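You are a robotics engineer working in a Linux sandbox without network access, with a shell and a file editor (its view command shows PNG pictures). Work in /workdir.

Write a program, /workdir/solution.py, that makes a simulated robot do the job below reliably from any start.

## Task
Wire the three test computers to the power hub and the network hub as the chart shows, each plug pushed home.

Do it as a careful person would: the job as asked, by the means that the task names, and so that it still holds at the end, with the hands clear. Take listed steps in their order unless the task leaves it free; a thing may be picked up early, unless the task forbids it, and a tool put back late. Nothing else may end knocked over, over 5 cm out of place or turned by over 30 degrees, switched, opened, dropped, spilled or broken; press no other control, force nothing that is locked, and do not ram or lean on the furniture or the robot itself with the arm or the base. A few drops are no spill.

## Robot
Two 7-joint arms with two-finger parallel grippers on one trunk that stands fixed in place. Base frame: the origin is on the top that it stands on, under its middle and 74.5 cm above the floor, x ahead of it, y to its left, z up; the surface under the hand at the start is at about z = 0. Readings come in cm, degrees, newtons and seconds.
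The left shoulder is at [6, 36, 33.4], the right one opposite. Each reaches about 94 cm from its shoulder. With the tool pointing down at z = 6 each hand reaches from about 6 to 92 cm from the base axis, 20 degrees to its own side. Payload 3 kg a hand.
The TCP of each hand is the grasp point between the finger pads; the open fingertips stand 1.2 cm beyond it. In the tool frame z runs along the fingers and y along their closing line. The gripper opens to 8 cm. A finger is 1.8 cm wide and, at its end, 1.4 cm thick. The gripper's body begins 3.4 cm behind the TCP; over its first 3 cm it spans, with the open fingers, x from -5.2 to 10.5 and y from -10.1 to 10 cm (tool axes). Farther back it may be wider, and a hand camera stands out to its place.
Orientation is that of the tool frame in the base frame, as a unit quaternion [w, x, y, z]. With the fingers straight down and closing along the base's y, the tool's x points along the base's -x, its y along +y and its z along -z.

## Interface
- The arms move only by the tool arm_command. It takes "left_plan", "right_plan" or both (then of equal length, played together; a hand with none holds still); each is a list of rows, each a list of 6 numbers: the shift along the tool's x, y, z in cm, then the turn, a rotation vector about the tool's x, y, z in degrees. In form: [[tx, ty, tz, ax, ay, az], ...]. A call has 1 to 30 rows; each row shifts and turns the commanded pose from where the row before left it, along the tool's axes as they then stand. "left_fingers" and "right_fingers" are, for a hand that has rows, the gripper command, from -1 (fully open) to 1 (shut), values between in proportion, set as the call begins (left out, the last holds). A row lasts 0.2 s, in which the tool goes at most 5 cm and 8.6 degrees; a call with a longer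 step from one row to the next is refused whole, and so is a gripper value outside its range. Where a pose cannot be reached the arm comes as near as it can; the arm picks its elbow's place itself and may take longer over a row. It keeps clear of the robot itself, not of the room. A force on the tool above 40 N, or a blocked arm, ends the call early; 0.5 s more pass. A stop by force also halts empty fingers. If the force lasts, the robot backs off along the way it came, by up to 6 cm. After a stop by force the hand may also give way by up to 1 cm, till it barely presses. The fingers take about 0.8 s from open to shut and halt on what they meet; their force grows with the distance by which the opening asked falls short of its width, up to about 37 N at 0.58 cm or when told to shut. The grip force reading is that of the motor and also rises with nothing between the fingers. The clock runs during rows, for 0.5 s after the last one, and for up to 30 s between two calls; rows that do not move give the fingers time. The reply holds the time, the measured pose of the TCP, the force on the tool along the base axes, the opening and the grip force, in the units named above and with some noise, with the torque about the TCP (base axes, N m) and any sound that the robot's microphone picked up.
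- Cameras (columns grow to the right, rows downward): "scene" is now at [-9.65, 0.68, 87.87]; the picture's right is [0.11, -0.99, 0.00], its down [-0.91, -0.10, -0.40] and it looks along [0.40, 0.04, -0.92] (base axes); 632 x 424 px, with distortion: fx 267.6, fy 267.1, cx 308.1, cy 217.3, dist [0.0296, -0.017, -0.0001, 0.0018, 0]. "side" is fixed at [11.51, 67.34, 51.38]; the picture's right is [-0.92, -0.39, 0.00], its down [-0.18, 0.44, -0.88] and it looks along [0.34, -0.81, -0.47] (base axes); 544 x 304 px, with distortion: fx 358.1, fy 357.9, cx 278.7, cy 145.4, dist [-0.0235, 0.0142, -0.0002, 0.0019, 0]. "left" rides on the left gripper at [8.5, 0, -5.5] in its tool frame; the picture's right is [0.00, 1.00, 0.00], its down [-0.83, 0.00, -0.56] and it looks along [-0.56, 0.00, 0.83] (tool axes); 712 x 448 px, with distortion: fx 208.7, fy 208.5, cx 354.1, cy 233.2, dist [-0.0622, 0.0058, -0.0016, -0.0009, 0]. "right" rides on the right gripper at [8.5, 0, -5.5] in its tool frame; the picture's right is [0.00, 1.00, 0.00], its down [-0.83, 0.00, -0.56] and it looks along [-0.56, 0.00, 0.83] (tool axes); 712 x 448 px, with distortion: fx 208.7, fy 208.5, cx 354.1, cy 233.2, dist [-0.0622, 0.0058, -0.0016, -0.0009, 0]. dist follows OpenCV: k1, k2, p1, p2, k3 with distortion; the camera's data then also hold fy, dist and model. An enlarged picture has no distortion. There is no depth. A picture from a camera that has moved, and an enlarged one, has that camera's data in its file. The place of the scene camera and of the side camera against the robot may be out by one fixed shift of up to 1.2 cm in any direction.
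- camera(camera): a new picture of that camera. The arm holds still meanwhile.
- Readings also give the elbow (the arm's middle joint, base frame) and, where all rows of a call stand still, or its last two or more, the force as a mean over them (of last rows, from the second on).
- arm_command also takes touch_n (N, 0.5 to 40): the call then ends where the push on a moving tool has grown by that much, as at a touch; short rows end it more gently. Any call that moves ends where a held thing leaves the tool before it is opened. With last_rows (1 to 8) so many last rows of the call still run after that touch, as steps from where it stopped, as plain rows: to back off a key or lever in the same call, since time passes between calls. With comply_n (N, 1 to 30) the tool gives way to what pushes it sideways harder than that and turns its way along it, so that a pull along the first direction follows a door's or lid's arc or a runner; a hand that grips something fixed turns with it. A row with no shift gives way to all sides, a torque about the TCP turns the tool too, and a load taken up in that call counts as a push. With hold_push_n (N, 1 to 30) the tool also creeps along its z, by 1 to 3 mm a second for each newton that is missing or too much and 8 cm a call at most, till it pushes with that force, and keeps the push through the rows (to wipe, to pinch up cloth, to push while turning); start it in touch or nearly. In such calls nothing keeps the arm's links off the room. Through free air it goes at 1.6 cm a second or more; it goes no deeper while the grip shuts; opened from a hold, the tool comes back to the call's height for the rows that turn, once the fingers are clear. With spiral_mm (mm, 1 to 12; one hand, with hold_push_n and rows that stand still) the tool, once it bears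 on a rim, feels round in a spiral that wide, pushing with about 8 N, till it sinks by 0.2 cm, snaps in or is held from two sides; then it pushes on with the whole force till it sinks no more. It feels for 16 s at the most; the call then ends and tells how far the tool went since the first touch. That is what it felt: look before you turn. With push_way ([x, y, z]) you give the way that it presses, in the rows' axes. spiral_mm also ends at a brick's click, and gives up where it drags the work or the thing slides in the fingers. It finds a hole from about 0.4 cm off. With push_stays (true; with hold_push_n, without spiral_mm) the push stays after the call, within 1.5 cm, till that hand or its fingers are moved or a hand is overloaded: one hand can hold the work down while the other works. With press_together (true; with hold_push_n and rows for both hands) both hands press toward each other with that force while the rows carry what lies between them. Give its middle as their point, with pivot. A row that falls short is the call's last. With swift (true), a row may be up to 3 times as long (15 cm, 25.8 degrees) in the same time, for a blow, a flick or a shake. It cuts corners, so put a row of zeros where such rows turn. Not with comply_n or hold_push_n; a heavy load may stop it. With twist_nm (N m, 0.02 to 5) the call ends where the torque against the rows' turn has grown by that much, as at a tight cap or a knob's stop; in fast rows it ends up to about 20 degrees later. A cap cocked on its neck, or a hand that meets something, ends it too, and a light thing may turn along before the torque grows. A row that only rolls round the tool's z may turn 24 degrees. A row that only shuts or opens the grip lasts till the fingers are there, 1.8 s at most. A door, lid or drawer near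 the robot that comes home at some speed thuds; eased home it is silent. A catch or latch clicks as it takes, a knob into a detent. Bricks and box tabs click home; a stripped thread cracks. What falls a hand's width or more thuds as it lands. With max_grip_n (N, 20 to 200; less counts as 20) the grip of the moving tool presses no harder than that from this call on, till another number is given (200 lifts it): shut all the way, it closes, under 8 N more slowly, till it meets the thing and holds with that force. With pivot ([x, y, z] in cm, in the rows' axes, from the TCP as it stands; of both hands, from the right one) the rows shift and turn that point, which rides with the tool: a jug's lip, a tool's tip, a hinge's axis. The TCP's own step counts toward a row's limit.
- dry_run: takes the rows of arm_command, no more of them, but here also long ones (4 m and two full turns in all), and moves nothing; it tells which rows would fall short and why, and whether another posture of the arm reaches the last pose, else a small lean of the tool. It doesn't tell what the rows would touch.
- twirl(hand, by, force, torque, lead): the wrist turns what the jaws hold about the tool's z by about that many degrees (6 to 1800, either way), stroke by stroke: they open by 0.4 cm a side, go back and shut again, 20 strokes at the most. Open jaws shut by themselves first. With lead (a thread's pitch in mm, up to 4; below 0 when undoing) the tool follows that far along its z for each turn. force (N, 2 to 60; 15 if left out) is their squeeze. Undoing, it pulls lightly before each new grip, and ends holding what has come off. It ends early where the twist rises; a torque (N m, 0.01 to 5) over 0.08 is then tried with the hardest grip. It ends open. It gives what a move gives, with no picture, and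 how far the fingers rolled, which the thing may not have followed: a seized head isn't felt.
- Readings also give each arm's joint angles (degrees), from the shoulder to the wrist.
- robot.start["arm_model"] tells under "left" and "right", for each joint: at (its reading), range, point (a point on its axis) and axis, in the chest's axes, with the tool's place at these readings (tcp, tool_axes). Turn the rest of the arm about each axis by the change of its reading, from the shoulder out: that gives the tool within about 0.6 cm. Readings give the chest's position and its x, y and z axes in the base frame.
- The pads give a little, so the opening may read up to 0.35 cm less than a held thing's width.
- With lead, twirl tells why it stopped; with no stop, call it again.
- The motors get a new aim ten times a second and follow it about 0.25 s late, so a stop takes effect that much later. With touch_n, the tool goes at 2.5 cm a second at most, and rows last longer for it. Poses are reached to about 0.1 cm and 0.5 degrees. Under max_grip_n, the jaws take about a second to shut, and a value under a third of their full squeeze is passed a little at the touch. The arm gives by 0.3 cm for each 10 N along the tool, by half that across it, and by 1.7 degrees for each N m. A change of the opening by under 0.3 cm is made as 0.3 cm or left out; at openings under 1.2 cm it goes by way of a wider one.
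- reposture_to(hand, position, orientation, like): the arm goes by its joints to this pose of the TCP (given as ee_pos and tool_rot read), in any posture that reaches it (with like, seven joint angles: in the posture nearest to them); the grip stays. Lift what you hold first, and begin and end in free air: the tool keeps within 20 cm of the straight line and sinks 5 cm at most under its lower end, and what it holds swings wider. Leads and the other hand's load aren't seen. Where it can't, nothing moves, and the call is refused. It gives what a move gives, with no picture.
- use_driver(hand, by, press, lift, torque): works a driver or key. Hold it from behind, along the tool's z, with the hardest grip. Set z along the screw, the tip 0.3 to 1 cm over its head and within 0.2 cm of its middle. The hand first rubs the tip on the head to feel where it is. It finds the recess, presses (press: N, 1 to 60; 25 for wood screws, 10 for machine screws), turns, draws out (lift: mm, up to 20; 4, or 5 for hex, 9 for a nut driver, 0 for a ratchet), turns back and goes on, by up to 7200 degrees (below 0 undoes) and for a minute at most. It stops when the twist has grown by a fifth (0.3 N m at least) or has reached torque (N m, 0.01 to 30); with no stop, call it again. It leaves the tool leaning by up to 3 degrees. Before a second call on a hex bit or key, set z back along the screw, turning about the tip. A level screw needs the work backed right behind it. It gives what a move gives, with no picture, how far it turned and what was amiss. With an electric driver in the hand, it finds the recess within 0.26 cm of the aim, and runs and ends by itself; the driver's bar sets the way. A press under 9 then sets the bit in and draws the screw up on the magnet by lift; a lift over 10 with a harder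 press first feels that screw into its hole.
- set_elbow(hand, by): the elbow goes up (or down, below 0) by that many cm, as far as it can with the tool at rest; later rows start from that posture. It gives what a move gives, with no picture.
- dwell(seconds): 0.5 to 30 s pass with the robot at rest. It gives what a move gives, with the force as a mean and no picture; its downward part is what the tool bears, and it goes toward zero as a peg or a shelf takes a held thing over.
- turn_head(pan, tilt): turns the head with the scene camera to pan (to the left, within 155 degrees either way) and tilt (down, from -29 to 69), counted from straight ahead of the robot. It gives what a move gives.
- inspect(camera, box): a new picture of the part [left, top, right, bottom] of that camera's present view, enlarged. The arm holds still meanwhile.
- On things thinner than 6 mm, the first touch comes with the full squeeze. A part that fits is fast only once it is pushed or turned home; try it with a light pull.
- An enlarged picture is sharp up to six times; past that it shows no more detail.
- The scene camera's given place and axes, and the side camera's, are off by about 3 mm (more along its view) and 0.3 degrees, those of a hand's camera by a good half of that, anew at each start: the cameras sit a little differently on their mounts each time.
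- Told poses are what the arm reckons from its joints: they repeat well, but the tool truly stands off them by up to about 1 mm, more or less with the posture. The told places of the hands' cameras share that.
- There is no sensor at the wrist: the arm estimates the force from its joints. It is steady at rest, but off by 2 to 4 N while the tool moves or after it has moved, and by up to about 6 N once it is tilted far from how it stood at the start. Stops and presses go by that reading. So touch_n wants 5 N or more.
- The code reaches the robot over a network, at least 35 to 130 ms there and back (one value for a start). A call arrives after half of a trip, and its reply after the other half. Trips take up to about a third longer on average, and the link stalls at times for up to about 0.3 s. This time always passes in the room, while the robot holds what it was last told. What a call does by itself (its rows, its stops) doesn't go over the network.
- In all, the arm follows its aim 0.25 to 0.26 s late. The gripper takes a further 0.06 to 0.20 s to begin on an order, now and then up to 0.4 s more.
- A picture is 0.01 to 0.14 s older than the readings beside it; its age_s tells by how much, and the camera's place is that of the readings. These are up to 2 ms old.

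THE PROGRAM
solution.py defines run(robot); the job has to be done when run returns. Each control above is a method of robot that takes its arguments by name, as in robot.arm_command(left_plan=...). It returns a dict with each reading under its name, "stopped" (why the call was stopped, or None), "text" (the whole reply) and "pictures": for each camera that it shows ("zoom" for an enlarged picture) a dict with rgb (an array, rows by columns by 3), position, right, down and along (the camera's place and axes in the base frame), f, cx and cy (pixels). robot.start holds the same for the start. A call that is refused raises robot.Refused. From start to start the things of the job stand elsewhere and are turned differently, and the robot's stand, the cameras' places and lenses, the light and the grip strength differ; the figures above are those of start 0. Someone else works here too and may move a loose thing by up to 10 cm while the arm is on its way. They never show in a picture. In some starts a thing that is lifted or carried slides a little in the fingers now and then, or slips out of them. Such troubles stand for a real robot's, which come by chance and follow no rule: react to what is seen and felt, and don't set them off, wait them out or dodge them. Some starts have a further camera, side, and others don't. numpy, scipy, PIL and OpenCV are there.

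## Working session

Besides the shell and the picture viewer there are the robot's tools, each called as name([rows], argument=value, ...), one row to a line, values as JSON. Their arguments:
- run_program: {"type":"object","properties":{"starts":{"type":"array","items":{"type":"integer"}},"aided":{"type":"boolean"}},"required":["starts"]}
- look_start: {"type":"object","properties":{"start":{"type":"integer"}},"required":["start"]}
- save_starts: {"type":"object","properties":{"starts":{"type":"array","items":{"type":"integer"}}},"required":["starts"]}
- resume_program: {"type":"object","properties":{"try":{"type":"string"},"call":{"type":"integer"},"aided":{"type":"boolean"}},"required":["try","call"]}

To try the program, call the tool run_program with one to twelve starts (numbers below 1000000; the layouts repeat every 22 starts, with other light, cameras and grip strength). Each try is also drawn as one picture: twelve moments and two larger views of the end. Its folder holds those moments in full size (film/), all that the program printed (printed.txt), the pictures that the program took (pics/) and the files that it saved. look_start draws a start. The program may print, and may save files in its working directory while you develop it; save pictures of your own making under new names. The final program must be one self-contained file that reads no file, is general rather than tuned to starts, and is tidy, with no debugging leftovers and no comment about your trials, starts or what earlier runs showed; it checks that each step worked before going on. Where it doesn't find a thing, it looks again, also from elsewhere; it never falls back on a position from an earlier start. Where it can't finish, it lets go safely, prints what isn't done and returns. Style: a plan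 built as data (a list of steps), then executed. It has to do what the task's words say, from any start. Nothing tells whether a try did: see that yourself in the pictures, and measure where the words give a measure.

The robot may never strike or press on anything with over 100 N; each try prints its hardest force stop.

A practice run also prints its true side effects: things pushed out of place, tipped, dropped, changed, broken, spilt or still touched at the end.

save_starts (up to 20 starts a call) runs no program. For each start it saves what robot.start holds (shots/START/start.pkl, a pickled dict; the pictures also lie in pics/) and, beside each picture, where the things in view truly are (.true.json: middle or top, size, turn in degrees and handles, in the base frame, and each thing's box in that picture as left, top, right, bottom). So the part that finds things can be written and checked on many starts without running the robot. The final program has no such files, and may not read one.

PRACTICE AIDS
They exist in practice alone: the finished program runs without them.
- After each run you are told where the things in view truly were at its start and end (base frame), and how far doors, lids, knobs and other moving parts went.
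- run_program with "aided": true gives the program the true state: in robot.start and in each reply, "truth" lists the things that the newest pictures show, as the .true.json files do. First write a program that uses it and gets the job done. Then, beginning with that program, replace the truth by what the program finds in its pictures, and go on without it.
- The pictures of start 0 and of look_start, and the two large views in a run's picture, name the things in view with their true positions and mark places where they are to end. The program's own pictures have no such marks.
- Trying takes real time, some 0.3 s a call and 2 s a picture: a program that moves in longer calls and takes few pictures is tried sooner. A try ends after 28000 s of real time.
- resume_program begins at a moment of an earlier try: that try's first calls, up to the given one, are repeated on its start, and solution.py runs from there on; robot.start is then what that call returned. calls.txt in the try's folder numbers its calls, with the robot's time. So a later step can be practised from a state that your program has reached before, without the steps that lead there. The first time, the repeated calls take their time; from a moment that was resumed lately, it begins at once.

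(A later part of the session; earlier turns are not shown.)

```bash
cd /workdir; cat dev/parts/80_job.py
```

```text
# ------------------------------------------------------------------ the order of the wires

End = namedtuple("End", "plug socket trouble hooked")


def side_of(wire, socket):
    """1 for the left socket of a wire, -1 for the right one."""
    return np.sign(2 * socket.y - sum(end.y for end in wire.sockets))


def hanging_course(rig, wire):
    """Roughly where a wire lies once both its plugs are in."""
    a, b = (socket.y for socket in wire.sockets)
    across = np.cos(np.linspace(0, np.pi, 30))
    depth = BODY + RELIEF + np.sqrt((0.48 * CABLE_LENGTH) ** 2 - ((a - b) / 2) ** 2) * (1 - across ** 2) ** 0.85
    local = np.stack([-depth, (a + b) / 2 + (a - b) / 2 * across, 0 * depth], 1)
    return on_rig(rig, [[5.0, a, 0.0], *local, [5.0, b, 0.0]])[:, :2]


def hook_pull(rig, wire, plug, socket):
    """How far a hung wire is dragged aside when a plug whose cable lies under it is lifted over to a socket."""
    low, high = sorted(end.y for end in wire.sockets)
    y = across_of(rig, plug.xy)
    leftward, rightward = socket.y - (low if y < low else high), (high if y > high else low) - socket.y
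    pull = max(leftward * (y <= high), rightward * (y >= low), 0.0)
    return pull * smoothstep(within([hanging_course(rig, wire)], [plug.xy, *plug.cable[:13:3]]), -2.0, -0.5)


def loose_end(rig, plug, socket, hung, trouble=0.0):
    """A plug with its socket, and the hung wires that it would hook badly on its way there."""
    return End(plug, socket, trouble, [wire for wire in hung if hook_pull(rig, wire, plug, socket) > 4.5])


def match_ends(rig, wire, lead, hung):
    """The plugs of a free lead with their sockets, and the trouble of moving each one first, least first.

    The first move should open the fold wide, so that the other plug only turns where it lies: a narrow fold pushes
    it against the rig, and a taut cable drags it. The first plug can be freed from a hook, the second one hardly.
    """
    across = {plug: across_of(rig, plug.xy) for plug in lead}
    if wire.colour == "black":
        sockets = dict(zip(sorted(lead, key=lambda plug: -plug.width), sorted(wire.sockets, key=lambda socket: socket.kind)))
    else:
        sockets = dict(zip(sorted(lead, key=across.get), sorted(wire.sockets, key=lambda socket: socket.y)))
    pulls = {plug: sum((hook_pull(rig, other, plug, sockets[plug]) / 6) ** 2 for other in hung) for plug in lead}
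    ends = []
    for plug, socket in sockets.items():
        gap, way = (socket.y - across[plug.partner]) * side_of(wire, socket), max(depth_of(rig, plug.xy) - 4, 4.0)
        span = np.hypot(gap, depth_of(rig, plug.partner.xy) - BODY - RELIEF)
        trouble = (0.4 * max(3 - gap, 0) + 0.03 * way * max(10 - gap, 0) + 0.03 * max(gap - 18, 0) + 0.3 * max(span - 28, 0)
                   + min(pulls[plug], 1.0) + min(2 * pulls[plug.partner], 6.0))
        ends.append(loose_end(rig, plug, socket, hung, trouble))
    return sorted(ends, key=lambda end: end.trouble)


def in_the_way(course, lead):
    """How much a cable along a course would hinder taking the plugs of a lead."""
    return sum(smoothstep(np.linalg.norm(course - plug.xy, axis=1).min(), 3.6, 2.0) for plug in lead)


def upset(rig, crossed, ends, other):
    """How much the wiring of a lead would upset another that crosses it.

    That one is lifted where it lies on top near a plug, and dragged along where the two are clasped.
    """
    clasped, middle = len({crossing.under for crossing in crossed}) > 1, across_of(rig, middle_of(other))
    away = {plug: (socket.y - across_of(rig, plug.xy)) * np.sign(across_of(rig, plug.xy) - middle) for plug, socket, *_ in ends}
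    return sum(np.interp(behind, [8.0, 15.0], [2.5, 0.4]) + 0.15 * clasped * max(away[plug], 0.0)
               for plug, behind, under in crossed if under)


def order_wires(bench, wires, leads, hung):
    """The wires in the order that leaves the fewest plugs under cables, each with where its lead lies."""
    rig, crossed = bench.rig, {pair: crossings(bench, *pair) for pair in itertools.permutations(leads, 2)}

    @functools.cache
    def hindered(wire, lead, other):
        return (in_the_way(np.concatenate([plug.half for plug in other]), lead)
                + upset(rig, crossed[lead, other], match_ends(rig, wire, lead, ()), other))

    @functools.cache
    def alone(wire, lead, before):
        depths = np.array([within([hanging_course(rig, other)], [plug.xy]) for other in before for plug in lead])
        return match_ends(rig, wire, lead, before)[0].trouble + np.interp(depths, [-3.5, 0, 4, 7], [0, 0.7, 0.8, 0.3]).sum()

    def trouble(order):
        order = [(wire, lead) for wire, lead in order if lead]
        return sum(alone(wire, lead, frozenset([*hung, *(other for other, _ in order[:k])]))
                   + sum(hindered(wire, lead, later) for _, later in order[k + 1:]) for k, (wire, lead) in enumerate(order))

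    shares = []
    for colour in sorted({wire.colour for wire in wires}):
        own = [wire for wire in wires if wire.colour == colour]
        found = ([lead for lead in leads if lead[0].colour == colour] + [None] * len(own))[:len(own)]
        shares.append([list(zip(own, share)) for share in itertools.permutations(found)])
    best = min((order for share in itertools.product(*shares) for order in itertools.permutations(sum(share, []))),
               key=trouble)
    return [(wire, lead and middle_of(lead)) for wire, lead in sorted(best, key=lambda item: item[1] is None)]


# ------------------------------------------------------------------ the job

class Job:
    """The state of the work, and the steps that advance it; each step tells whether it worked.

    One hand works at a time while the other is parked. Each suits the side of the bench away from its shoulder.
    """

    VIEWPOINTS = ((-14.0, -1.0), (-9.0, 9.0), (-9.0, -9.0), (-17.0, 5.0))

    def __init__(self, robot):
        self.robot, self.sounds = robot, []
        self.hands = [Hand(robot, name, self.sounds) for name in ("right", "left")]
        self.hand = self.wires = self.doubted = None
        self.seated, self.failures, self.setbacks, self.drags_left = {}, [], Counter(), 14
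        self.droops, self.tippings = Counter(), Counter()

    @property
    def rig(self):
        return self.hand.rig

    @property
    def room(self):
        return Room(self.hand, self.seated)

    def over_rig(self, x, y, z, pitch=0.0):
        return Pose(at_height(on_rig(self.rig, [x, y, 0.0]), z), self.rig[3], pitch)

    def lookout(self, hand, viewpoint=0):
        """The pose from which a hand sees the whole bench in front of the rig."""
        x, y = self.VIEWPOINTS[viewpoint % len(self.VIEWPOINTS)]
        eye = at_height(on_rig(hand.rig, [x, y, 0.0]), 45.0)
        eye[1] = np.clip(eye[1], hand.arm.shoulder[1] - 54, hand.arm.shoulder[1] + 54)
        return camera_pose(eye, hand.rig[3], -25.0)

    def come_up(self, viewpoint=0):
        hand = self.hand
        if np.linalg.norm(hand.aim.place - self.lookout(hand, viewpoint).place) < 0.5:
            return
        low = [pose for pose in retreat(self.rig, hand.aim) if pose.place[2] > hand.aim.place[2]]
        twisted = abs(hand.aim.yaw - self.rig[3]) > 120
        hand.move(*low, hand.aim.at(28.0)._replace(pitch=-10.0) if twisted else self.lookout(hand, viewpoint), rest=2)
        if twisted or abs(hand.joints[2]) > 12:
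            hand.swing_to(self.lookout(hand, viewpoint))

    def hands_in_turn(self):
        return sorted(self.hands, key=lambda hand: hand is not self.hand)

    def use(self, hand):
        """Parks the working hand if it is the other one, and brings this one over the bench."""
        if hand is not self.hand:
            if self.hand:
                self.come_up()
                self.hand.park()
            self.hand = hand
            hand.swing_to(self.lookout(hand))

    # -------------------------------------------------------------- getting ready

    def find_rig(self):
        rig = spot_rig(View(self.robot.start["pictures"]["scene"]))
        for hand in self.hands:
            hand.park()
        for pan in (0.0, -30.0, 30.0):
            if rig is None:
                self.robot.turn_head(pan=pan, tilt=60.0)
                rig = spot_rig(View(self.robot.camera(camera="scene")["pictures"]["scene"]))
        for hand in self.hands:
            hand.rig = rig
        return rig is not None

    def measure_sockets(self):
        """Lets each hand measure the sockets for itself; one that can't takes no part in the work."""
        self.hands = [hand for hand in self.hands if self.calibrate(hand)]
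        if self.hands:
            self.use(self.hands[-1])
        return bool(self.hands)

    def face_sockets(self, y, back, zoom, **fingers):
        """A picture of the sockets round a place in their row, or None where the arm doesn't get to."""
        for pitch in (0.0, -10.0, -20.0):
            pose = self.over_rig(-back - 0.08 * pitch, y, 10.0, pitch)
            if self.hand.arm.may_reach(pose) and self.room.passes(pose, *retreat(self.rig, pose)):
                self.hand.move(pose, rest=2, **fingers)
                return self.hand.look(on_rig(self.rig, [0.0, y, 0.5]), zoom)
        return None

    def calibrate(self, hand):
        """Calibrates a hand's camera on its open fingers, then fits the rig to the rims of the sockets."""
        self.use(hand)
        middle = [socket for socket in SOCKETS.values() if abs(socket.y) < 11]
        for y, back in ((0.0, 3.0), (2.0, 4.5), (-3.0, 2.0), (4.0, 3.0)):
            view = self.face_sockets(y, back, 2.2, opening=8.0)
            shift = view and camera_shift(view, hand.opening)
            if shift is not None:
                hand.shift = shift
                view.eye = view.tcp + view.tool @ (CAMERA_PLACE + shift)
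                rig, share = fit_rims([view], search_rims(view, self.rig, middle), middle, [1, 1, 1, 2])
                if share > 0.5:
                    views = [view, self.face_sockets(17.0, back, 3.0), self.face_sockets(-17.0, back, 3.0)]
                    rig, share = fit_rims(list(filter(None, views)), rig, list(SOCKETS.values()), [1, 1, 1, 2])
                if share > 0.5:
                    hand.rig = rig
                    return True
        return False

    def read_wiring(self):
        for hand, (x, y, z) in itertools.product(self.hands[::-1], ((3, 0, 36), (0, 3, 33), (5, -3, 40), (-4, 0, 36))):
            pose = self.over_rig(x, y, z)
            if hand.arm.may_reach(pose):
                self.use(hand)
                hand.move(self.over_rig(-3.0, y, z), pose, rest=1)
                self.wires = read_chart(hand.look(on_rig(self.rig, [14.0, 0.0, 5.0]), 2.2), self.rig)
                if self.wires:
                    return True
        return False

    # -------------------------------------------------------------- looking

    def survey(self, viewpoint=0):
        """The map of the whole bench in front of the rig."""
        self.come_up(viewpoint)
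        views = [self.hand.look(at_height(on_rig(self.rig, [-17.0, side, 0.0]), 0.0), 2.45) for side in (14.0, -14.0)]
        return Bench(views, self.rig, on_rig(self.rig, [-18.0, 0.0, 0.0]), (22.0, 42.0))

    def loose_leads(self, bench, colour):
        wires = [wire for wire in self.wires if wire.colour == colour and not self.joined(wire)]
        anchors = [socket for wire in wires for socket in wire.sockets if socket in self.seated]
        return find_leads(bench, colour, len(wires), anchors, self.seated) if wires else []

    def free_leads(self, bench):
        return [lead for colour in bench.maps for lead in self.loose_leads(bench, colour) if not lead[1].socket]

    def joined(self, wire):
        return all(socket in self.seated for socket in wire.sockets)

    @property
    def hung(self):
        return list(filter(self.joined, self.wires))

    @property
    def loops(self):
        return [hanging_course(self.rig, wire) for wire in self.hung]

    def close_pose(self, hand, plug):
        """The pose from which a hand best sees a plug from above, or None."""
        room, middle = Room(hand, self.seated, [self.lookout(hand)]), at_height(plug.xy - 1.5 * heading(plug.yaw)[:2], 21.0)
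        away = unit(at_height(middle - hand.arm.shoulder, 0.0))
        options = sorted(itertools.product((0, 3, -3, 6, -6), (-25, -35, -12, 0), (0, 30, -30)),
                         key=lambda option: 0.3 * abs(option[0]) + 0.03 * abs(option[1] + 25) + 0.01 * abs(option[2]))
        poses = (camera_pose(middle + ahead * away, hand.rig[3] + yaw, pitch) for ahead, pitch, yaw in options)
        return next((pose for pose in poses if room.admits(pose, 8.0) and room.passes(pose)), None)

    def look_closely(self, pose, plug):
        """The map round a plug from above, and the plug on it; None for a plug that has gone."""
        middle = at_height(plug.xy - 1.5 * heading(plug.yaw)[:2], 0.0)
        self.hand.move(pose, rest=1)
        bench = Bench([self.hand.look(middle, 2.4)], self.rig, middle, (12.0, 14.0), 0.05)
        return bench, refine_plug(bench, plug)

    # -------------------------------------------------------------- making room

    def drag(self, plugs, choose):
        """Moves a lead along the bench by the best grasp that choose(room, plug) finds; tells whether it set about it."""
        options = []
        for hand, (rank, plug) in itertools.product(self.hands_in_turn(), enumerate(plugs if self.drags_left else ())):
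            trouble = 1.0 * (hand is not self.hand) + 0.7 * rank
            grasp = all(trouble < total for total, *_ in options) and choose(Room(hand, self.seated, [self.lookout(hand)]), plug)
            if grasp:
                options.append((trouble + grasp.cost, hand, plug, grasp))
        if options:
            _, hand, plug, grasp = min(options, key=lambda option: option[0])
            self.use(hand)
            self.drags_left -= 1
            if self.pick_up(plug, grasp):
                hand.move(grasp.leave, stride=0.8, touch_n=9.0)
                self.release()
        return bool(options)

    def draw_back(self, bench, lead):
        """Draws back a free lead if a plug of it lies too near the rig."""
        shift = way_back(bench, lead)
        return shift is not None and self.drag(sorted(lead, key=lambda plug: depth_of(self.rig, plug.xy)),
                                               lambda room, plug: choose_draw(bench, room, plug, shift, self.failures))

    def fetch(self, bench, ends):
        """Pulls a plug that can't be made out into the open."""
        return self.drag([end.plug for end in ends if not end.plug.score],
                         lambda room, plug: choose_fetch(bench, room, plug, self.failures))

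    def unhook(self, bench, end):
        """Swings a plug out from under the hung wires if it would hook one of them."""
        side = np.sign(end.socket.y - across_of(self.rig, end.plug.xy))
        return end.hooked and self.drag([end.plug], lambda room, plug: choose_swing(bench, room, plug, self.loops, side, self.failures))
< truncated lines 297-331 >
...cket, self.failures, self.droops[end.socket])
            if grasp:
                return end, plug, grasp
            self.come_up()
        return None

    def connect(self, wire, near):
        """Plugs in both ends of a wire, moving a plug to a better place first where it lies badly.

        It breaks off where another plug has come out meanwhile.
        """
        misses, drags, others = 0, 0, set(self.seated) - set(wire.sockets)
        for _ in range(12):
            if self.joined(wire) or misses > len(self.VIEWPOINTS):
                break
            self.come_up(misses)
            if "pop" in self.sounds:
                self.check_seats()
                if not others <= set(self.seated):
                    return False
            bench = self.survey(misses)
            ends = self.loose_ends(wire, self.loose_leads(bench, wire.colour), near)
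            if drags < 3 and self.make_room(bench, ends, misses):
                drags += 1
                continue
            choice = self.choose_end(bench, [end for end in ends if end.plug.score])
            if not choice:
                misses += 1
                continue
            end, plug, grasp = choice
            near = plug.partner.xy
            if self.pick_up(plug, grasp):
                self.deliver(bench, wire, end, self.square_up(end.socket, grasp))
        self.setbacks[wire] += not self.joined(wire)
        return self.joined(wire)

    def deliver(self, bench, wire, end, grasp):
        """Takes the held plug to the socket that it fits, or else lays it down where it can be taken better."""
        hand, behind, side = self.hand, grasp.hold.behind, side_of(wire, end.socket)
        lift = hand.tcp[2] - grasp_pose(grasp).place[2] + roll_lift(grasp.roll, grasp.opening)
        empty = [socket for socket in sorted(wire.sockets, key=lambda socket: socket != end.socket) if socket not in self.seated]
        socket = next((socket for socket in empty if self.holds_plug_for(socket)), None)
        on_its_side = not socket and any(abs(hand.gripped - SHAPES[other.kind].height) < 0.09 for other in wire.sockets)
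        droop = 0.0
        if grasp.leave:
            hand.move(grasp.leave, stride=0.6, touch_n=9.0)
        if socket and grasp.direct:
            if self.push_in(socket, planned_grip(socket.kind, grasp.pitch, behind, lift), bool(end.hooked)):
                self.seated[socket] = wire.colour
                return
            droop = self.droops[socket]
        else:
            self.failures.append(end.plug.xy)
        pitches = [grasp.pitch + (-1) ** grasp.backward * share * (droop + 10) for share in (1.0, 0.6, 0.3, 0.0)]
        rest = choose_rest(bench, self.room, end.plug, grasp, side, pitches[3 * (behind > TAIL):], self.loops, self.failures)
        self.tippings[end.socket] += on_its_side
        if not (rest and on_its_side and self.tippings[end.socket] > 1 and self.tip_over(rest, self.tippings[end.socket])):
            self.put_down(rest or grasp_pose(grasp), 4.0 if behind > TAIL + 0.3 else TRAVEL_Z)

    def holds_plug_for(self, socket):
        return SHAPES[socket.kind].width - 0.09 < self.hand.gripped < SHAPES[socket.kind].widest

    def pick_up(self, plug, grasp):
        """Takes hold as planned, and tells whether something of about the right thickness is in the fingers."""
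        hand, pose, thin = self.hand, grasp_pose(grasp), grasp.hold.behind > TAIL
        hand.move(pose.at(TRAVEL_Z + 1), opening=grasp.opening, rest=1)
        spot = at_height(pose.place, 0.5)
        if self.doubted is None or np.linalg.norm(plug.xy - self.doubted) > 0.5:
            if not still_there(Bench([hand.look(spot, 3.0)], self.rig, spot, (6.0, 6.0), 0.05), plug, grasp.hold.behind):
                self.doubted = plug.xy
                return False
        if grasp.entry:
            hand.move(grasp.entry.at(TRAVEL_Z), opening=0.0, rest=3)
            if hand.move(grasp.entry, stride=0.5, touch_n=9.0):
                hand.move(pose.moved(SWEEP_LIFT * UP), stride=0.4, touch_n=9.0)
            hand.set_fingers(grasp.opening)
        else:
            hand.move(pose.moved(3.8 * UP), stride=1.0)
        if not hand.stopped:
            hand.move(pose, stride=0.3, touch_n=9.0)
        if np.linalg.norm(hand.tcp - pose.place) < 0.45:
            hand.set_fingers(0.0)
            if 0.19 < hand.gripped < (0.8 if thin else 1.75):
                return True
            hand.set_fingers(grasp.opening)
        self.failures.append(pose.place[:2])
        hand.rise_to(TRAVEL_Z, stride=1.0)
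        return False

    def square_up(self, socket, grasp):
        """Takes a plug that the fingers have caught by its edges anew with the hand rolled; returns the grasp."""
        hand, widest = self.hand, SHAPES[socket.kind].widest
        for roll in (0.0, 13.0, -13.0) if socket.kind != "round" else ():
            rolled = grasp._replace(roll=roll, opening=widest + 0.5)
            if hand.gripped > widest and self.room.clears(grasp_pose(rolled), rolled.opening):
                hand.move(hand.aim.moved(0.3 * UP), opening=rolled.opening, rest=2)
                hand.move(grasp_pose(rolled), stride=0.3, touch_n=9.0)
                hand.set_fingers(0.0)
                grasp = rolled
        return grasp

    def carry(self, pose, z=TRAVEL_Z):
        """Takes what the hand holds over the other cables to above a pose; tells whether it still holds it."""
        hand, width = self.hand, self.hand.opening
        if hand.rise_to(z, stride=0.5, touch_n=7.0):
            hand.move(pose.at(hand.aim.place[2]), stride=0.5, touch_n=7.0)
        return hand.opening > max(0.6 * width, 0.1)

    def put_down(self, pose, z):
        """Lays down what the hand holds: along the bench where the way is short, else by way of a height."""
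        hand = self.hand
        if np.linalg.norm(pose.place - hand.aim.place) < 7.0:
            hand.move(hand.aim.at(max(hand.aim.place[2], pose.place[2] + 0.6)), stride=0.5)
            hand.move(pose.moved(0.6 * UP), stride=0.5, touch_n=7.0)
        elif not self.carry(pose, z):
            return self.release()
        hand.move(pose._replace(place=at_height(hand.aim.place, pose.place[2] + 0.1), yaw=hand.aim.yaw), stride=0.5, touch_n=9.0)
        self.release()

    def release(self):
        self.hand.set_fingers(self.hand.opening + 1.2)
        self.hand.rise_to(TRAVEL_Z, stride=2.0)

    def tip_over(self, rest, count):
        """Rolls a plug that lay on its side and lets it settle, one way or the other by turns."""
        hand, above = self.hand, rest.at(8.5)
        for roll in np.array([55.0, -55.0]) * (-1) ** count:
            rolled = above._replace(roll=roll)
            away = rolled.moved(-5.0 * rolled.axes[:, 2])
            if self.room.clears(rolled, 3.0) and self.room.passes(above, rolled, away, above.at(14.0)):
                if self.carry(above, above.place[2]):
                    hand.move(rolled, rest=1)
                hand.set_fingers(3.0)
                hand.move(away, above.at(14.0), stride=2.0)
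                return True
        return False

    def look_at_grip(self, socket, grip, hooked):
        """Brings the held plug before its socket, nose first, and measures on the way how it sits in the fingers.

        A hooked cable slides off toward the back when the plug is turned well into its way.
        """
        hand, views = self.hand, []
        ready = pushing_pose(self.rig, socket, grip, -LOOK_GAP)
        ready = ready.at(max(TRAVEL_Z, ready.place[2] + 1.2))
        side = np.copysign(1.0, in_rig(self.rig, ready.place)[1] - in_rig(self.rig, hand.tcp)[1])
        hand.rise_to(TRAVEL_Z, stride=1.5)
        for angle in (55 * side, 22 * side, -22 * side, 0.0)[not hooked:]:
            aside = ready.moved(-1.5 * heading(self.rig[3]))._replace(yaw=ready.yaw + angle)
            way = [hand.aim.toward(aside, 0.15)._replace(yaw=aside.yaw), aside] if abs(angle) > 30 else [aside]
            if self.room.passes(*way, ready):
                break
        for poses in (way, [ready]):
            hand.move(*poses, stride=1.5, rest=1)
            views.append(hand.look(hand.tcp + 0.7 * hand.axes[:, 2], 4.0))
        return measure_grip(views, socket.kind, grip)

    def push_in(self, socket, grip, hooked):
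        """Pushes the held plug home and lets go. A miss is felt round in a spiral, a jam is eased by tilting."""
        hand, shape, forward = self.hand, SHAPES[socket.kind], heading(self.rig[3])

        def snapped():
            return self.sounds[heard:][-1:] == ["snap"]

        for attempt, tilt in enumerate((0.0, 0.0, 5.0, -5.0)):
            seen = self.look_at_grip(socket, grip, hooked and not attempt)
            if not shape.width - 0.2 < hand.gripped < shape.widest + 0.1:
                return False
            if not attempt:
                self.droops[socket] = 30.0 * (self.droops[socket] < 15) if seen is None else 0.7 * (seen[2] - grip[2])
            grip = grip if seen is None else seen
            before, home = (pushing_pose(self.rig, socket, grip, depth, tilt) for depth in (-0.7, shape.tip))
            if not (self.room.clears(home.moved(-0.6 * forward), shape.width)
                    and self.room.passes(before, home, *retreat(self.rig, home))):
                return False
            heard = len(self.sounds)
            hand.move(before.moved(-0.7 * forward), stride=0.5, touch_n=12.0)
            hand.move(before, stride=0.5, rest=2)
            hand.move(before, rest=1)
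            hand.move(home.moved(0.9 * forward), stride=0.2, touch_n=24.0, loaded=True)
            if not snapped():
                hand.shift_by(-0.1 * forward, loaded=True)
                hand.command([STILL] * 2, hold_push_n=25.0, spiral_mm=5.0, push_way=list(map(float, hand.axes.T @ forward)))
                hand.take_measured()
            if snapped():
                self.let_go(shape)
                return True
            hand.shift_by(((before.place - hand.tcp) @ forward - 0.7) * forward, stride=0.4)
        return False

    def let_go(self, shape):
        """Eases the push on a plug in its socket, opens just enough and rises."""
        hand, forward = self.hand, heading(self.rig[3])
        hand.shift_by(((hand.tcp - hand.aim.place) @ forward) * forward, loaded=True)
        hand.set_fingers(shape.width + 0.45)
        hand.shift_by(4.0 * UP - 0.2 * forward, stride=1.0)

    # -------------------------------------------------------------- checking

    def press_home(self, socket):
        """Takes the plug in a socket and presses it home; a socket found empty is noted as such."""
        shape, forward = SHAPES[socket.kind], heading(self.rig[3])
        for hand, pitch in itertools.product(self.hands_in_turn(), (4, 12, -4, -10)):
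            pose = pushing_pose(hand.rig, socket, planned_grip(socket.kind, pitch, 0.5), shape.tip)
            if Room(hand, self.seated, [self.lookout(hand)]).passes(pose.at(TRAVEL_Z + 2), pose):
                self.use(hand)
                hand.rise_to(TRAVEL_Z + 2)
                hand.move(pose.at(TRAVEL_Z + 2), opening=shape.width + 0.5, rest=2)
                if hand.move(pose, stride=0.3, touch_n=9.0):
                    hand.set_fingers(0.0)
                    if self.holds_plug_for(socket):
                        hand.shift_by(2.0 * forward, stride=0.2, touch_n=22.0, loaded=True)
                    else:
                        del self.seated[socket]
                return self.let_go(shape)

    def check_seats(self):
        """Looks at the plugs that were put in and presses home the doubtful ones, or all if a loose one isn't seen."""
        pops, sound = self.sounds.count("pop"), set()
        self.sounds.clear()
        for y in (18.2, 8.0, 0.0, -8.0, -18.2):
            sockets = [socket for socket in self.seated if abs(socket.y - y) < 4]
            for hand in self.hands_in_turn() if sockets else ():
                self.use(hand)
                hand.rise_to(TRAVEL_Z + 2)
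                view = self.face_sockets(y, 3.0, 4.0, opening=8.0)
                if view:
                    sound |= {socket for socket in sockets if sits_home(view, self.rig, socket)}
                    break
        doubtful = [socket for socket in self.seated if socket not in sound]
        for socket in sorted(self.seated if len(doubtful) < pops else doubtful, key=lambda socket: socket.y):
            self.press_home(socket)

    # -------------------------------------------------------------- the end

    def lay_out(self, count):
        """Finds so many free leads, from other places if need be, and draws back those that lie too near the rig."""
        found = []
        while len(found) < len(self.VIEWPOINTS) and not any(len(leads) >= count for _, leads in found):
            bench = self.survey(len(found))
            found.append((bench, self.free_leads(bench)))
            if any(self.draw_back(bench, lead) for lead in found[-1][1]):
                found = []
        return max(found, key=lambda item: len(item[1]))

    def plan_wiring(self):
        """The wires still to be joined, each with where its lead lies: begun ones first, troublesome ones last."""
        self.check_seats()
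        wires = [wire for wire in self.wires if not self.joined(wire) and self.setbacks[wire] < 3]
        fresh = [wire for wire in wires if self.seated.keys().isdisjoint(wire.sockets)]
        order = [(wire, None) for wire in wires if wire not in fresh]
        if fresh:
            bench, leads = self.lay_out(len(fresh))
            order += order_wires(bench, fresh, leads, self.hung)
        return sorted(order, key=lambda item: self.setbacks[item[0]])

    def stand_clear(self):
        if self.hand:
            self.hand.set_fingers(max(self.hand.opening + 0.4, 1.9))
            self.come_up()


Step = namedtuple("Step", "what action arguments")


def run(robot):
    job = Job(robot)
    preparation = [Step("find the rig", job.find_rig, ()),
                   Step("measure the sockets", job.measure_sockets, ()),
                   Step("read the chart", job.read_wiring, ())]
    for step in preparation:
        if not step.action(*step.arguments):
            job.stand_clear()
            print(f"Nothing is wired: could not {step.what}.")
            return
    for _ in range(12):
        try:
            plan = [Step(f"join {wire.sockets[0].name} to {wire.sockets[1].name}", job.connect, (wire, near))
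                    for wire, near in job.plan_wiring()]
            if not plan:
                break
            for step in plan:
                if not step.action(*step.arguments):
                    break
        except robot.Refused:
            job.stand_clear()
    job.stand_clear()
    undone = [f"Not done: {a.name} to {b.name}." for _, (a, b) in job.wires if not {a, b} <= set(job.seated)]
    print("\n".join(undone) or "All six leads are in as the chart shows.")
```

```bash
cd /workdir; sed -n 290,335p dev/parts/80_job.py; cat dev/parts/70_hand.py; cat dev/build.sh; ls dev
```

```text
        return self.drag([end.plug for end in ends if not end.plug.score],
                         lambda room, plug: choose_fetch(bench, room, plug, self.failures))

    def unhook(self, bench, end):
        """Swings a plug out from under the hung wires if it would hook one of them."""
        side = np.sign(end.socket.y - across_of(self.rig, end.plug.xy))
        return end.hooked and self.drag([end.plug], lambda room, plug: choose_swing(bench, room, plug, self.loops, side, self.failures))

    def make_room(self, bench, ends, misses):
        """Moves a lead whose loose ends can't be taken well where they lie; tells whether it set about it."""
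        if len(ends) == 2 and (self.unhook(bench, ends[0]) or self.draw_back(bench, [end.plug for end in ends])):
            return True
        return misses > 0 and self.fetch(bench, ends)

    # -------------------------------------------------------------- one wire

    def loose_ends(self, wire, leads, near):
        """The plugs that could go in next, each with its socket."""
        empty = [socket for socket in wire.sockets if socket not in self.seated]
        if len(empty) == 1:
            return [loose_end(self.rig, a, empty[0], self.hung) for a, b in leads if b.socket in wire.sockets]
        free = sorted((lead for lead in leads if not lead[1].socket),
                      key=lambda lead: 0 if near is None else np.linalg.norm(middle_of(lead) - near))
        return match_ends(self.rig, wire, free[0], self.hung) if free else []

    def choose_end(self, bench, ends):
        """Picks the end and the hand that suit best and looks closely; returns the end, its plug and the grasp."""
        options = []
        for end, hand in itertools.product(ends, self.hands):
            cramped = max(52 - np.linalg.norm(end.plug.xy - hand.arm.shoulder[:2]), 0.0)
            options.append((end.trouble + 0.03 * cramped + 0.4 * (hand is not self.hand), end, hand))
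        ranked = []
        for trouble, end, hand in sorted(options, key=lambda option: option[0]):
            pose = all(trouble < total for total, *_ in ranked) and self.close_pose(hand, end.plug)
            room = pose and Room(hand, self.seated, [self.lookout(hand), pose])
            grasp = room and choose_grasp(bench, room, end.plug, end.socket, self.failures, self.droops[end.socket])
            if grasp:
                ranked.append((trouble + grasp.cost, end, hand, pose))
        for _, end, hand, pose in sorted(ranked, key=lambda option: option[0]):
            self.use(hand)
            close, plug = self.look_closely(pose, end.plug)
            grasp = plug and choose_grasp(close, self.room, plug, end.socket, self.failures, self.droops[end.socket])
            if grasp:
                return end, plug, grasp
            self.come_up()
        return None


# ------------------------------------------------------------------ the hands

STILL = [0.0] * 6


class Hand:
    """One hand: keeps the pose it was last told, moves it along straight lines and takes its pictures.

    rig is where the rig stands by this hand's own reckoning, shift how far its camera sits from its told place.
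    """

    def __init__(self, robot, name, sounds):
        self.robot, self.name, self.arm = robot, name, Arm(robot.start, name)
        self.lens = robot.start["pictures"][name]
        self.rig, self.shift, self.sounds = None, np.zeros(3), sounds
        self.aim = Pose(None, 0.0, 0.0)
        self.read(robot.start)
        self.take_measured()

    def read(self, reply):
        w, x, y, z = reply[f"{self.name}_tool_rot"]
        self.tcp = np.array(reply[f"{self.name}_ee_pos"], float)
        self.axes = Rotation.from_quat([x, y, z, w]).as_matrix()
        self.opening = float(reply[f"{self.name}_grip_width"])
        self.joints = np.array(reply[f"{self.name}_joint angles"], float)
        self.stopped = reply.get("stopped")
        self.listen(reply)

    def listen(self, reply):
        self.sounds += [sound for sound in str(reply.get("heard")).split(", ") if sound in ("snap", "pop")]

    def take_measured(self):
        """Takes the measured pose for the one last told."""
        yaw, roll, pitch = Rotation.from_matrix(self.axes @ TOOL_DOWN).as_euler("ZXY", degrees=True)
        self.aim, self.aim_axes = Pose(self.tcp, self.aim.yaw + wrap(yaw - self.aim.yaw), -pitch, roll), self.axes

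    def command(self, rows, opening=None, **options):
        if opening is not None:
            options[f"{self.name}_fingers"] = float(np.clip(1 - opening / 4, -1, 1))
        self.read(self.robot.arm_command(**{f"{self.name}_plan": rows}, **options))

    def rows_to(self, points):
        rows, place, axes = [], self.aim.place, self.aim_axes
        for point in points:
            spin = Rotation.from_matrix(axes.T @ point.axes).as_rotvec(degrees=True)
            spin *= min(1.0, 8.4 / (np.linalg.norm(spin) + 1e-9))
            rows.append([float(v) for v in (*(axes.T @ (point.place - place)), *spin)])
            place, axes = point.place, axes @ Rotation.from_rotvec(spin, degrees=True).as_matrix()
        return rows, axes

    def move(self, *poses, stride=4.0, rest=0, opening=None, loaded=False, **options):
        """Goes through poses in straight lines and tells whether it got to the last.

        A loaded hand gives way, so its measured pose says nothing about the one it was told.
        """
        points = steps_between([self.aim, *poses], stride, 6.5)
        for first in range(0, len(points), 27):
            part, start = points[first:first + 27], self.aim
            rows, axes = self.rows_to(part)
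            self.command(rows + [STILL] * (rest if part[-1] is points[-1] else 0), opening, **options)
            self.aim, self.aim_axes = part[-1], axes
            if self.stopped:
                self.take_measured()
                if "on the row's line" in self.stopped and np.allclose(start[1:], part[-1][1:]) and len(poses) == 1:
                    way = unit(part[-1].place - start.place)
                    self.aim, self.aim_axes = start.moved(((self.tcp - start.place) @ way) * way), axes
                return False
        off = np.linalg.norm(self.tcp - self.aim.place)
        skew = np.degrees(Rotation.from_matrix(self.axes.T @ self.aim_axes).magnitude())
        if not loaded and (off > (0.09 if rest else 0.4) or skew > (0.7 if rest else 2.0)):
            self.take_measured()
        return loaded or (off < 0.8 and skew < 4.0)

    def shift_by(self, offset, **options):
        return self.move(self.aim.moved(offset), **options)

    def rise_to(self, z, **options):
        return self.aim.place[2] >= z or self.move(self.aim.at(z), **options)

    def swing_to(self, pose):
        """Goes by the joints to a pose in free air, with the elbow over the line from the shoulder to the hand."""
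        x, y, z, w = map(float, Rotation.from_matrix(pose.axes).as_quat())
        try:
            self.read(self.robot.reposture_to(hand=self.name, position=pose.place.tolist(), orientation=[w, x, y, z],
                                              like=list(map(float, self.arm.upright(pose, self.joints)))))
        except self.robot.Refused:
            return self.move(pose)
        self.aim = pose
        self.take_measured()
        return not self.stopped

    def park(self):
        """Goes up out of the other arm's way."""
        self.swing_to(Pose(self.arm.shoulder + [40.0, 0.0, 40.0], 0.0, 30.0))

    @property
    def gripped(self):
        """The width of what the shut fingers hold, which is a little more than their opening since the pads give."""
        return self.opening + 0.07

    def set_fingers(self, opening):
        self.command([STILL] * 4, opening)

    def look(self, point, zoom):
        """A picture of the hand's camera, enlarged round a point."""
        right, down, along = CAMERA_AXES @ self.axes.T
        whole = View({**self.lens, "position": self.tcp + self.axes @ CAMERA_PLACE,
                      "right": right, "down": down, "along": along}, self.shift)
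        half = whole.size / zoom / 2
        middle = np.clip(whole.project(point), half, whole.size - half)
        box = [int(round(v)) for v in (*(middle - half), *(middle + half))]
        reply = self.robot.inspect(camera=self.name, box=box)
        self.listen(reply)
        return View(reply["pictures"]["zoom"], self.shift)


def camera_pose(eye, yaw, pitch):
    """The hand's pose that puts its camera at a place."""
    pose = Pose(eye, yaw, pitch)
    return pose.moved(-pose.axes @ CAMERA_PLACE)
#!/bin/bash
cd /workdir; if [ "$1" = final ]; then cat dev/parts/*.py > solution.py; else cat dev/parts/*.py dev/harness.py $@ > solution.py; fi; python -m py_compile solution.py && wc -l solution.py
b.py
base.py
build.sh
e.py
ed.py
exp1.py
exp10.py
exp2.py
exp3.py
exp4.py
exp5.py
exp6.py
exp7.py
exp8.py
exp9.py
exphead.py
f.py
g.py
h.py
h2.py
h3.py
harness.py
k2.py
kin.py
lay.py
lay2.py
log.txt
m.py
parts
q.py
s.py
t.py
u.py
v1.py
w.py
z.py
```

```bash
cd /workdir; cat dev/parts/40_leads.py
```

```text
# ------------------------------------------------------------------ the leads on the bench

Shape = namedtuple("Shape", "width height tip widest")
SHAPES = {"flat": Shape(1.55, 0.9, 0.9, 1.64), "round": Shape(1.08, 1.08, 0.92, 1.38), "patch": Shape(1.4, 1.2, 1.3, 1.48)}
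BODY, RELIEF, CABLE, CABLE_LENGTH = 2.6, 1.0, 0.39, 32.0
TAIL, FLAT_FROM, TRACED = BODY / 2 + RELIEF, 1.25, 22.0


def grown(image, pixels):
    size = 2 * int(round(pixels)) + 1
    return cv2.dilate(image, cv2.getStructuringElement(cv2.MORPH_ELLIPSE, (size, size)))


def lead_maps(shade, fringe):
    """How much of each pixel is a lead of each colour, from its colour as a share of the bare bench's.

    A shadow keeps the bench's tint, while black plastic lacks its blue.
    """
    red, green, blue = np.moveaxis(shade, -1, 0)
    warmth = (red - blue) / np.clip(shade.mean(-1), 0.6, 1.0)
    warm = smoothstep(warmth, 0.55, 1.2) * smoothstep(blue, 1.2, 1.0)
    golden = smoothstep((green - blue) / np.maximum(red - blue, 0.1), 0.3, 0.5)
    dark = smoothstep(3 * (red - blue) + 1 - blue, 0.45, 0.85) * smoothstep(blue, 0.95, 0.8)
    return {"red": warm * (1 - golden), "yellow": warm * golden, "blue": smoothstep(-warmth, 0.2, 0.5),
            "black": dark * (1 - grown(warm, fringe))}


class Bench:
    """The bench from above, from pictures taken at one place.

    maps tells where each colour of lead lies; likely is half filled in where a lead may be hidden.
    """

    HEIGHT = 0.5

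    def __init__(self, views, rig, middle, half, step=0.1):
        self.eye, self.rig, self.step = views[0].eye, rig, step
        self.axes = turn(rig[3])
        self.corner = at_height(middle, self.HEIGHT) + self.axes @ [half[0], half[1], 0.0]
        shape = tuple(int(2 * side / step) for side in half)
        self.rgb, self.seen = np.zeros((*shape, 3), np.float32), np.zeros(shape, bool)
        corners = on_rig(rig, block([-0.8, 12.0], [-RIG_HALF - 0.4, RIG_HALF + 0.4], np.array([0.0, BOX_TOP]) - SOCKET_Z))
        outline = cv2.convexHull(np.int32(self.pixels(np.array([self.apparent(corner) for corner in corners]))))
        open_bench = cv2.fillConvexPoly(np.ones(shape, np.uint8), outline, 0) > 0
        for view in views:
            rgb, seen = flatten(view, self.corner, -self.axes[:, 0], -self.axes[:, 1], shape, step)
            seen &= open_bench
            fresh = seen & ~self.seen
            self.rgb[fresh] = (rgb / self.bare_colour(rgb, seen))[fresh]
            self.seen |= seen
        self.rgb[~self.seen] = 1.0
        self.maps = lead_maps(cv2.GaussianBlur(self.rgb, (0, 0), 0.06 / step), 0.2 / step)
        self.likely = {colour: np.maximum(share, 0.5 * np.maximum(grown(self.others(colour), 0.2 / step), ~self.seen))
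                       for colour, share in self.maps.items()}

    def plugs(self):
        return [plug for colour in self.maps for plug in find_plugs(self, colour, 10)]

    def others(self, colour):
        return np.clip(sum(share for name, share in self.maps.items() if name != colour), 0, 1)

    def bare_colour(self, rgb, seen):
        """The colour that the bare bench would have at each pixel."""
        tint = np.log(rgb[..., 2] + 4) - np.log(rgb[..., 0] + 4)
        bare = seen & (np.abs(tint - np.median(tint[seen])) < 0.12)
        colour = np.median(rgb[bare], 0)
        for width, darkest in ((5.0, 0.5), (2.0, 0.8)):
            weight = (bare & (rgb[..., 1] > darkest * colour[..., 1])).astype(np.float32)
            sums = np.dstack([rgb * weight[..., None] + 1e-3 * colour, weight + 1e-3]).astype(np.float32)
            for _ in range(2):
                sums = cv2.blur(sums, (int(2.4 * width / self.step),) * 2)
            colour = sums[..., :3] / sums[..., 3:]
        return colour

    def places(self, rows, columns):
        return self.corner - self.step * (rows[..., None] * self.axes[:, 0] + columns[..., None] * self.axes[:, 1])

    def pixels(self, xy):
        return ((self.corner[:2] - xy) @ self.axes[:2, :2] / self.step)[..., ::-1]

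    def at(self, image, xy):
        return sample(image, self.pixels(xy))

    def stroke(self, line, width):
        """A map that is 1 along a line and 0 elsewhere."""
        corners = np.round(self.pixels(line)).astype(np.int32)
        return cv2.polylines(np.zeros(self.seen.shape, np.float32), [corners], False, 1.0, round(width / self.step))

    def apparent(self, point):
        """Where on the map a point above the bench shows."""
        return (self.eye + (point - self.eye) * (self.eye[2] - self.HEIGHT) / (self.eye[2] - point[2]))[:2]


class Plug:
    """A plug as it lies: the middle of its body, its heading, and its cable from the relief on.

    One with no score is not seen itself, but taken to lie where its cable ends.
    """

    def __init__(self, colour, xy, yaw, score=1.0, width=0.0, socket=None):
        self.colour, self.xy, self.yaw, self.score, self.width, self.socket = colour, xy, yaw, score, width, socket
        self.kind = socket.kind if socket else "patch" if colour != "black" else "flat" if width > FLAT_FROM else "round"
        self.cable = np.zeros((0, 2))
        self.partner = None

    @property
    def tail(self):
        return self.xy - TAIL * heading(self.yaw)[:2]

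    @property
    def half(self):
        """Points every half cm from the plug's middle to that of its lead."""
        return np.concatenate([np.linspace(self.xy, self.tail, 5, endpoint=False), self.cable[:len(self.cable) // 2 + 1][:33]])


def patch_of(xs, ys):
    return np.array([(x, y) for x in xs for y in ys], float)


def spun(points, yaws):
    """Points given along and across a heading, turned to each of several headings."""
    cos, sin = np.cos(np.radians(yaws))[..., None], np.sin(np.radians(yaws))[..., None]
    return np.stack([cos * points[:, 0] - sin * points[:, 1], sin * points[:, 0] + cos * points[:, 1]], -1)


def plug_match(bench, colour, xy, yaws):
    """How well a plug fits at each place and heading: a body and a cable, with bare bench round them."""
    own, likely = bench.maps[colour], bench.likely[colour]
    round_it = np.maximum(own, np.float32(0.4) * ~bench.seen)
    body = patch_of(np.linspace(-1.15, 1.15, 7), np.linspace(-0.4, 0.4, 3))
    zones = [(likely, body, 1.0), (own, body, 0.3),
             (likely, patch_of(np.linspace(-3.3, -1.5, 6), [0.0]), 0.45),
             (own, patch_of([-1.75, -2.1, -2.5], [-0.75, -0.55, 0.55, 0.75]), -0.45),
             (own, patch_of(np.linspace(-1.0, 1.0, 4), [-1.25, -0.95, 0.95, 1.25]), -0.35),
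             (round_it, patch_of([2.7, 3.1, 3.5], np.linspace(-0.6, 0.6, 5)), -0.6),
             (own, patch_of([1.6, 2.0], [-0.5, 0.5]), -0.1)]
    return sum(weight * bench.at(image, xy[:, None, None] + spun(zone, yaws)).mean(-1)
               for image, zone, weight in zones) - 0.75


def plug_width(bench, colour, xy, yaw):
    """The width of a plug's body, less what its sides add in a slanting view."""
    grid = patch_of(np.linspace(-0.9, 0.9, 7), np.arange(-1.3, 1.31, 0.05))
    filled = np.percentile(bench.at(bench.likely[colour], xy + spun(grid, np.array(yaw))).reshape(7, -1), 30, axis=0)
    runs, _ = ndimage.label(filled > 0.55)
    slant = abs((xy - bench.eye[:2]) @ heading(yaw + 90)[:2]) / bench.eye[2]
    return 0.05 * (runs == max(runs[len(runs) // 2], 1)).sum() - 0.55 * slant


def find_plugs(bench, colour, most):
    """Likely plugs of a colour, best first."""
    thick = cv2.blur(bench.maps[colour], (int(0.8 / bench.step),) * 2)
    stride = int(round(0.2 / bench.step))
    rows, columns = np.nonzero(thick[::stride, ::stride] > 0.68)
    if not len(rows):
        return []
    keep = np.argsort(-thick[rows * stride, columns * stride], kind="stable")[:6000]
    xy, yaws = bench.places(rows[keep] * stride, columns[keep] * stride)[:, :2], np.arange(-180.0, 180.0, 7.5)
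    match = plug_match(bench, colour, xy, yaws)
    plugs = []
    while len(plugs) < most and match.max() > 0.3:
        spot, way = np.unravel_index(np.argmax(match), match.shape)
        near, turns = xy[spot] + patch_of(*[np.linspace(-0.3, 0.3, 9)] * 2), yaws[way] + np.linspace(-9, 9, 9)
        fine = plug_match(bench, colour, near, turns)
        weight = np.exp((fine - fine.max()) / 0.015)
        place, yaw = weight.sum(1) @ near / weight.sum(), float(wrap(weight.sum(0) @ turns / weight.sum()))
        plugs.append(Plug(colour, place, yaw, float(fine.max()), plug_width(bench, colour, place, yaw)))
        along, across = ((xy - place) @ turn(yaw)[:2, :2]).T
        match[(np.abs(along) < 2.2) & (np.abs(across) < 0.8)] = -1
    return plugs


def follow_cable(bench, ridge, plug, length, goals=()):
    """Follows the cable from a plug, keeping many smooth courses alive.

    Returns the likeliest course, and for each of the goals that one arrives at, (cost, course).
    """
    stride, bends = 0.5, np.arange(-24.0, 24.1, 3.0)
    starts = patch_of(np.linspace(-0.2, 0.2, 5), np.arange(-12.0, 12.1, 3.0))
    courses = (plug.tail + starts[:, :1] * heading(plug.yaw + 90)[:2])[:, None]
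    way, bend, cost = plug.yaw + 180 + starts[:, 1], np.zeros(len(starts)), 0.002 * starts[:, 1] ** 2
    arrivals = {}
    for step in range(1, int(length / stride) + 1):
        ways = way[:, None] + bends
        ends = courses[:, -1:] + spun(np.array([[stride, 0.0]]), ways)[..., 0, :]
        costs = (cost[:, None] + 1 - bench.at(ridge, ends)
                 + 0.1 * (bends / 15) ** 2 + 0.06 * ((bends - bend[:, None]) / 6) ** 2).ravel()
        ways, ends = ways.ravel(), ends.reshape(-1, 2)
        order = np.argsort(costs)
        cells = (np.column_stack([ends / 0.12, wrap(ways) / 5]).round() @ [1e7, 1e3, 1.0])[order]
        order = order[np.sort(np.unique(cells, return_index=True)[1])]
        blocks = (ends[order] // 1.5) @ [1e3, 1.0]
        grouped = np.argsort(blocks, kind="stable")
        rank = np.arange(len(order)) - np.searchsorted(blocks[grouped], blocks[grouped])
        order = order[np.sort(grouped[rank < 50])][:600]
        courses = np.concatenate([courses[order // len(bends)], ends[order, None]], 1)
        way, bend, cost = ways[order], bends[order % len(bends)], costs[order]
        for goal in goals if step * stride > CABLE_LENGTH - 7 else ():
            total = (cost / step * CABLE_LENGTH / stride + ((step * stride - CABLE_LENGTH) / 1.5) ** 2
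                     + ((courses[:, -1] - goal.tail) ** 2).sum(1) / 0.5 ** 2 + (wrap(way - goal.yaw) / 20) ** 2)
            if total.min() < arrivals.get(goal, (np.inf,))[0]:
                arrivals[goal] = (float(total.min()), courses[np.argmin(total)])
    return courses[0], arrivals


def ridge_of(bench, colour):
    """A map that is 1 along the middle of the cables of a colour; the black ones show thinner."""
    lying = 1.15 * bench.likely[colour] + 0.5 * (colour == "black") * bench.maps[colour]
    return np.clip(cv2.GaussianBlur(lying, (0, 0), 0.12 / bench.step), 0, 1)


def seated_plug(bench, socket, colour):
    """The plug in a socket, as it shows on a map."""
    tail = bench.apparent(on_rig(bench.rig, [-BODY - RELIEF, socket.y, 0.0]))
    return Plug(colour, tail + TAIL * heading(bench.rig[3])[:2], bench.rig[3], socket=socket)


def pair_worth(a, b, cost):
    """How strongly two plugs belong to one lead: by their looks, the cable between them and its folded shape."""
    worth = sum(20 * (min(plug.score, 0.9) - 0.45) - 12 * max(0.8 - plug.width, 0) * (not plug.socket)
                for plug in (a, b)) - 0.5 * cost
    apart = np.linalg.norm(a.xy - b.xy) * (not b.socket)
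    if a.colour == "black":
        unlike = (a.width - FLAT_FROM) * (-1 if b.kind == "flat" else 1) + 0.2 if b.socket else abs(a.width - b.width)
        worth -= 5 * smoothstep(unlike, 0.25, 0.0) + 0.4 * np.clip(apart - 5.5, 0, 5)
    return worth - max(apart - 22, 0)


def find_leads(bench, colour, count, anchors, taken):
    """Up to count leads of a colour that have a loose end, each as a pair of plugs.

    anchors are the sockets that hold one end of such a lead, taken are all sockets that hold a plug.
    """
    seated = [seated_plug(bench, socket, colour) for socket in taken]
    plugs = [plug for plug in find_plugs(bench, colour, 2 * count + 4)
             if plug.score > 0.45 and depth_of(bench.rig, plug.xy) < 30
             and all(np.linalg.norm(plug.xy - other.xy) > 1.5 for other in seated)]
    plugs += [plug for plug in seated if plug.socket in anchors]
    ridge, links = ridge_of(bench, colour), {}
    for plug in plugs:
        plug.cable, arrivals = follow_cable(bench, ridge, plug, CABLE_LENGTH + 3, [p for p in plugs if p is not plug])
        for other, (cost, course) in arrivals.items():
            if cost < links.get((plug, other), (TRACED,))[0]:
                links[plug, other], links[other, plug] = (cost, course), (cost, course[::-1])
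    pairs = {(a, b): pair_worth(a, b, links.get((a, b), (TRACED,))[0]) for a, b in itertools.combinations(plugs, 2)
             if not a.socket and ((a, b) in links or count == 1 or not b.socket)}
    pairs = {pair: worth for pair, worth in pairs.items() if worth > 0}
    choices = [leads for size in range(count + 1) for leads in itertools.combinations(pairs, size)
               if len({plug for pair in leads for plug in pair}) == 2 * size
               and sum(not b.socket for _, b in leads) <= count - len(anchors)]
    leads = list(max(choices, key=lambda leads: sum(pairs[pair] for pair in leads)))
    for a, b in leads:
        if (a, b) in links:
            a.cable, b.cable = links[a, b][1], links[b, a][1]
    for plug in sorted(plugs, key=lambda plug: -plug.score - bool(plug.socket)):
        wanted = plug.socket or plug.score > 0.7 and sum(not b.socket for _, b in leads) < count - len(anchors)
        if wanted and all(plug not in lead for lead in leads) and bench.at(ridge, plug.cable[:50]).mean() > 0.7:
            leads.append((unseen_partner(plug), plug))
    for a, b in leads:
        a.partner, b.partner = b, a
    return leads


def unseen_partner(plug):
    """The plug that must lie at the far end of another one's cable."""
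    cable = plug.cable[int(2 * CABLE_LENGTH) - 2::-1]
    yaw = yaw_of(cable[0] - cable[3])
    partner = Plug(plug.colour, cable[0] + TAIL * heading(yaw)[:2], yaw, 0.0, 2 * FLAT_FROM - plug.width)
    partner.cable = cable
    return partner


def middle_of(lead):
    return (lead[0].xy + lead[1].xy) / 2


def point_on(line, index):
    return np.stack([np.interp(index, np.arange(len(line)), part) for part in line.T], -1)


def unevenness(bench, line, index, half):
    """How much the shade changes along the middle of a cable, within some cm of a point on it."""
    along, line = np.linspace(-1, 1, 31), ndimage.gaussian_filter1d(line, 0.8, axis=0, mode="nearest")
    points, ahead, behind = (point_on(line, index + 2 * half * along + step) for step in (0, 1, -1))
    bows = block(np.linspace(-0.18, 0.18, 13), np.linspace(-0.12, 0.12, 7), np.linspace(-0.08, 0.08, 5))
    offsets = bows @ [along ** 0, along, along ** 2 - 1 / 3] + np.array([-0.05, 0.0, 0.05])[:, None, None]
    shades = np.log(bench.at(bench.rgb, points + offsets[..., None] * unit(ahead - behind)[:, ::-1] * [1, -1]) + 0.05)
    return signal.detrend(shades, axis=2).std(2).mean((0, 2)).min()


Crossing = namedtuple("Crossing", "plug behind under")


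def crossings(bench, lead, other):
    """Where another lead crosses a lead: behind which plug, how far, and whether the lead passes under it.

    The upper cable is the one whose shade goes on unbroken.
    """
    found = []
    for plug, neighbour in itertools.product(lead, other):
        lines = plug.half, neighbour.half
        own, theirs = (line @ [1, 1j] for line in lines)
        steps, their_steps, gaps = np.diff(own)[:, None], np.diff(theirs), theirs[:-1] - own[:-1, None]
        sines = (steps.conj() * their_steps).imag + 1e-9
        shares = np.stack([(gaps.conj() * way).imag / sines for way in (their_steps, steps)])
        for at in np.argwhere(((shares >= 0) & (shares < 1)).all(0)):
            half = min(0.105 / abs(sines[tuple(at)]), 1.3)
            rough = [unevenness(bench, line, index, half) for line, index in zip(lines, at + shares[:, at[0], at[1]])]
            found.append(Crossing(plug, at[0] / 2, rough[0] > rough[1]))
    return found


def refine_plug(bench, plug):
    """A plug found again on a closer map, or None if it no longer lies there."""
    near, turns = plug.xy + patch_of(*[np.linspace(-0.9, 0.9, 19)] * 2), plug.yaw + np.linspace(-20, 20, 17)
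    match = plug_match(bench, plug.colour, near, turns)
    if match.max() < 0.35:
        return None
    weight = np.exp((match - match.max()) / 0.02)
    xy, yaw = weight.sum(1) @ near / weight.sum(), float(wrap(weight.sum(0) @ turns / weight.sum()))
    close = Plug(plug.colour, xy, yaw, float(match.max()), plug_width(bench, plug.colour, xy, yaw))
    ridge = ridge_of(bench, plug.colour) * (0.6 + 0.4 * bench.stroke(plug.cable + xy - plug.xy, 1.8))
    close.cable, close.partner = follow_cable(bench, ridge, close, 14.0)[0], plug.partner
    return close


def still_there(bench, plug, behind):
    """Whether a fresh map has the lead where the fingers are about to take it."""
    at = int(round(2 * (behind - TAIL)))
    body = plug.xy + np.outer(np.linspace(-3, 1, 9), heading(plug.yaw)[:2])
    line = plug.cable[max(at - 3, 0):at + 4] if at > 0 else body
    return bench.at(grown(bench.maps[plug.colour], 0.3 / bench.step), line).mean() > 0.6
```

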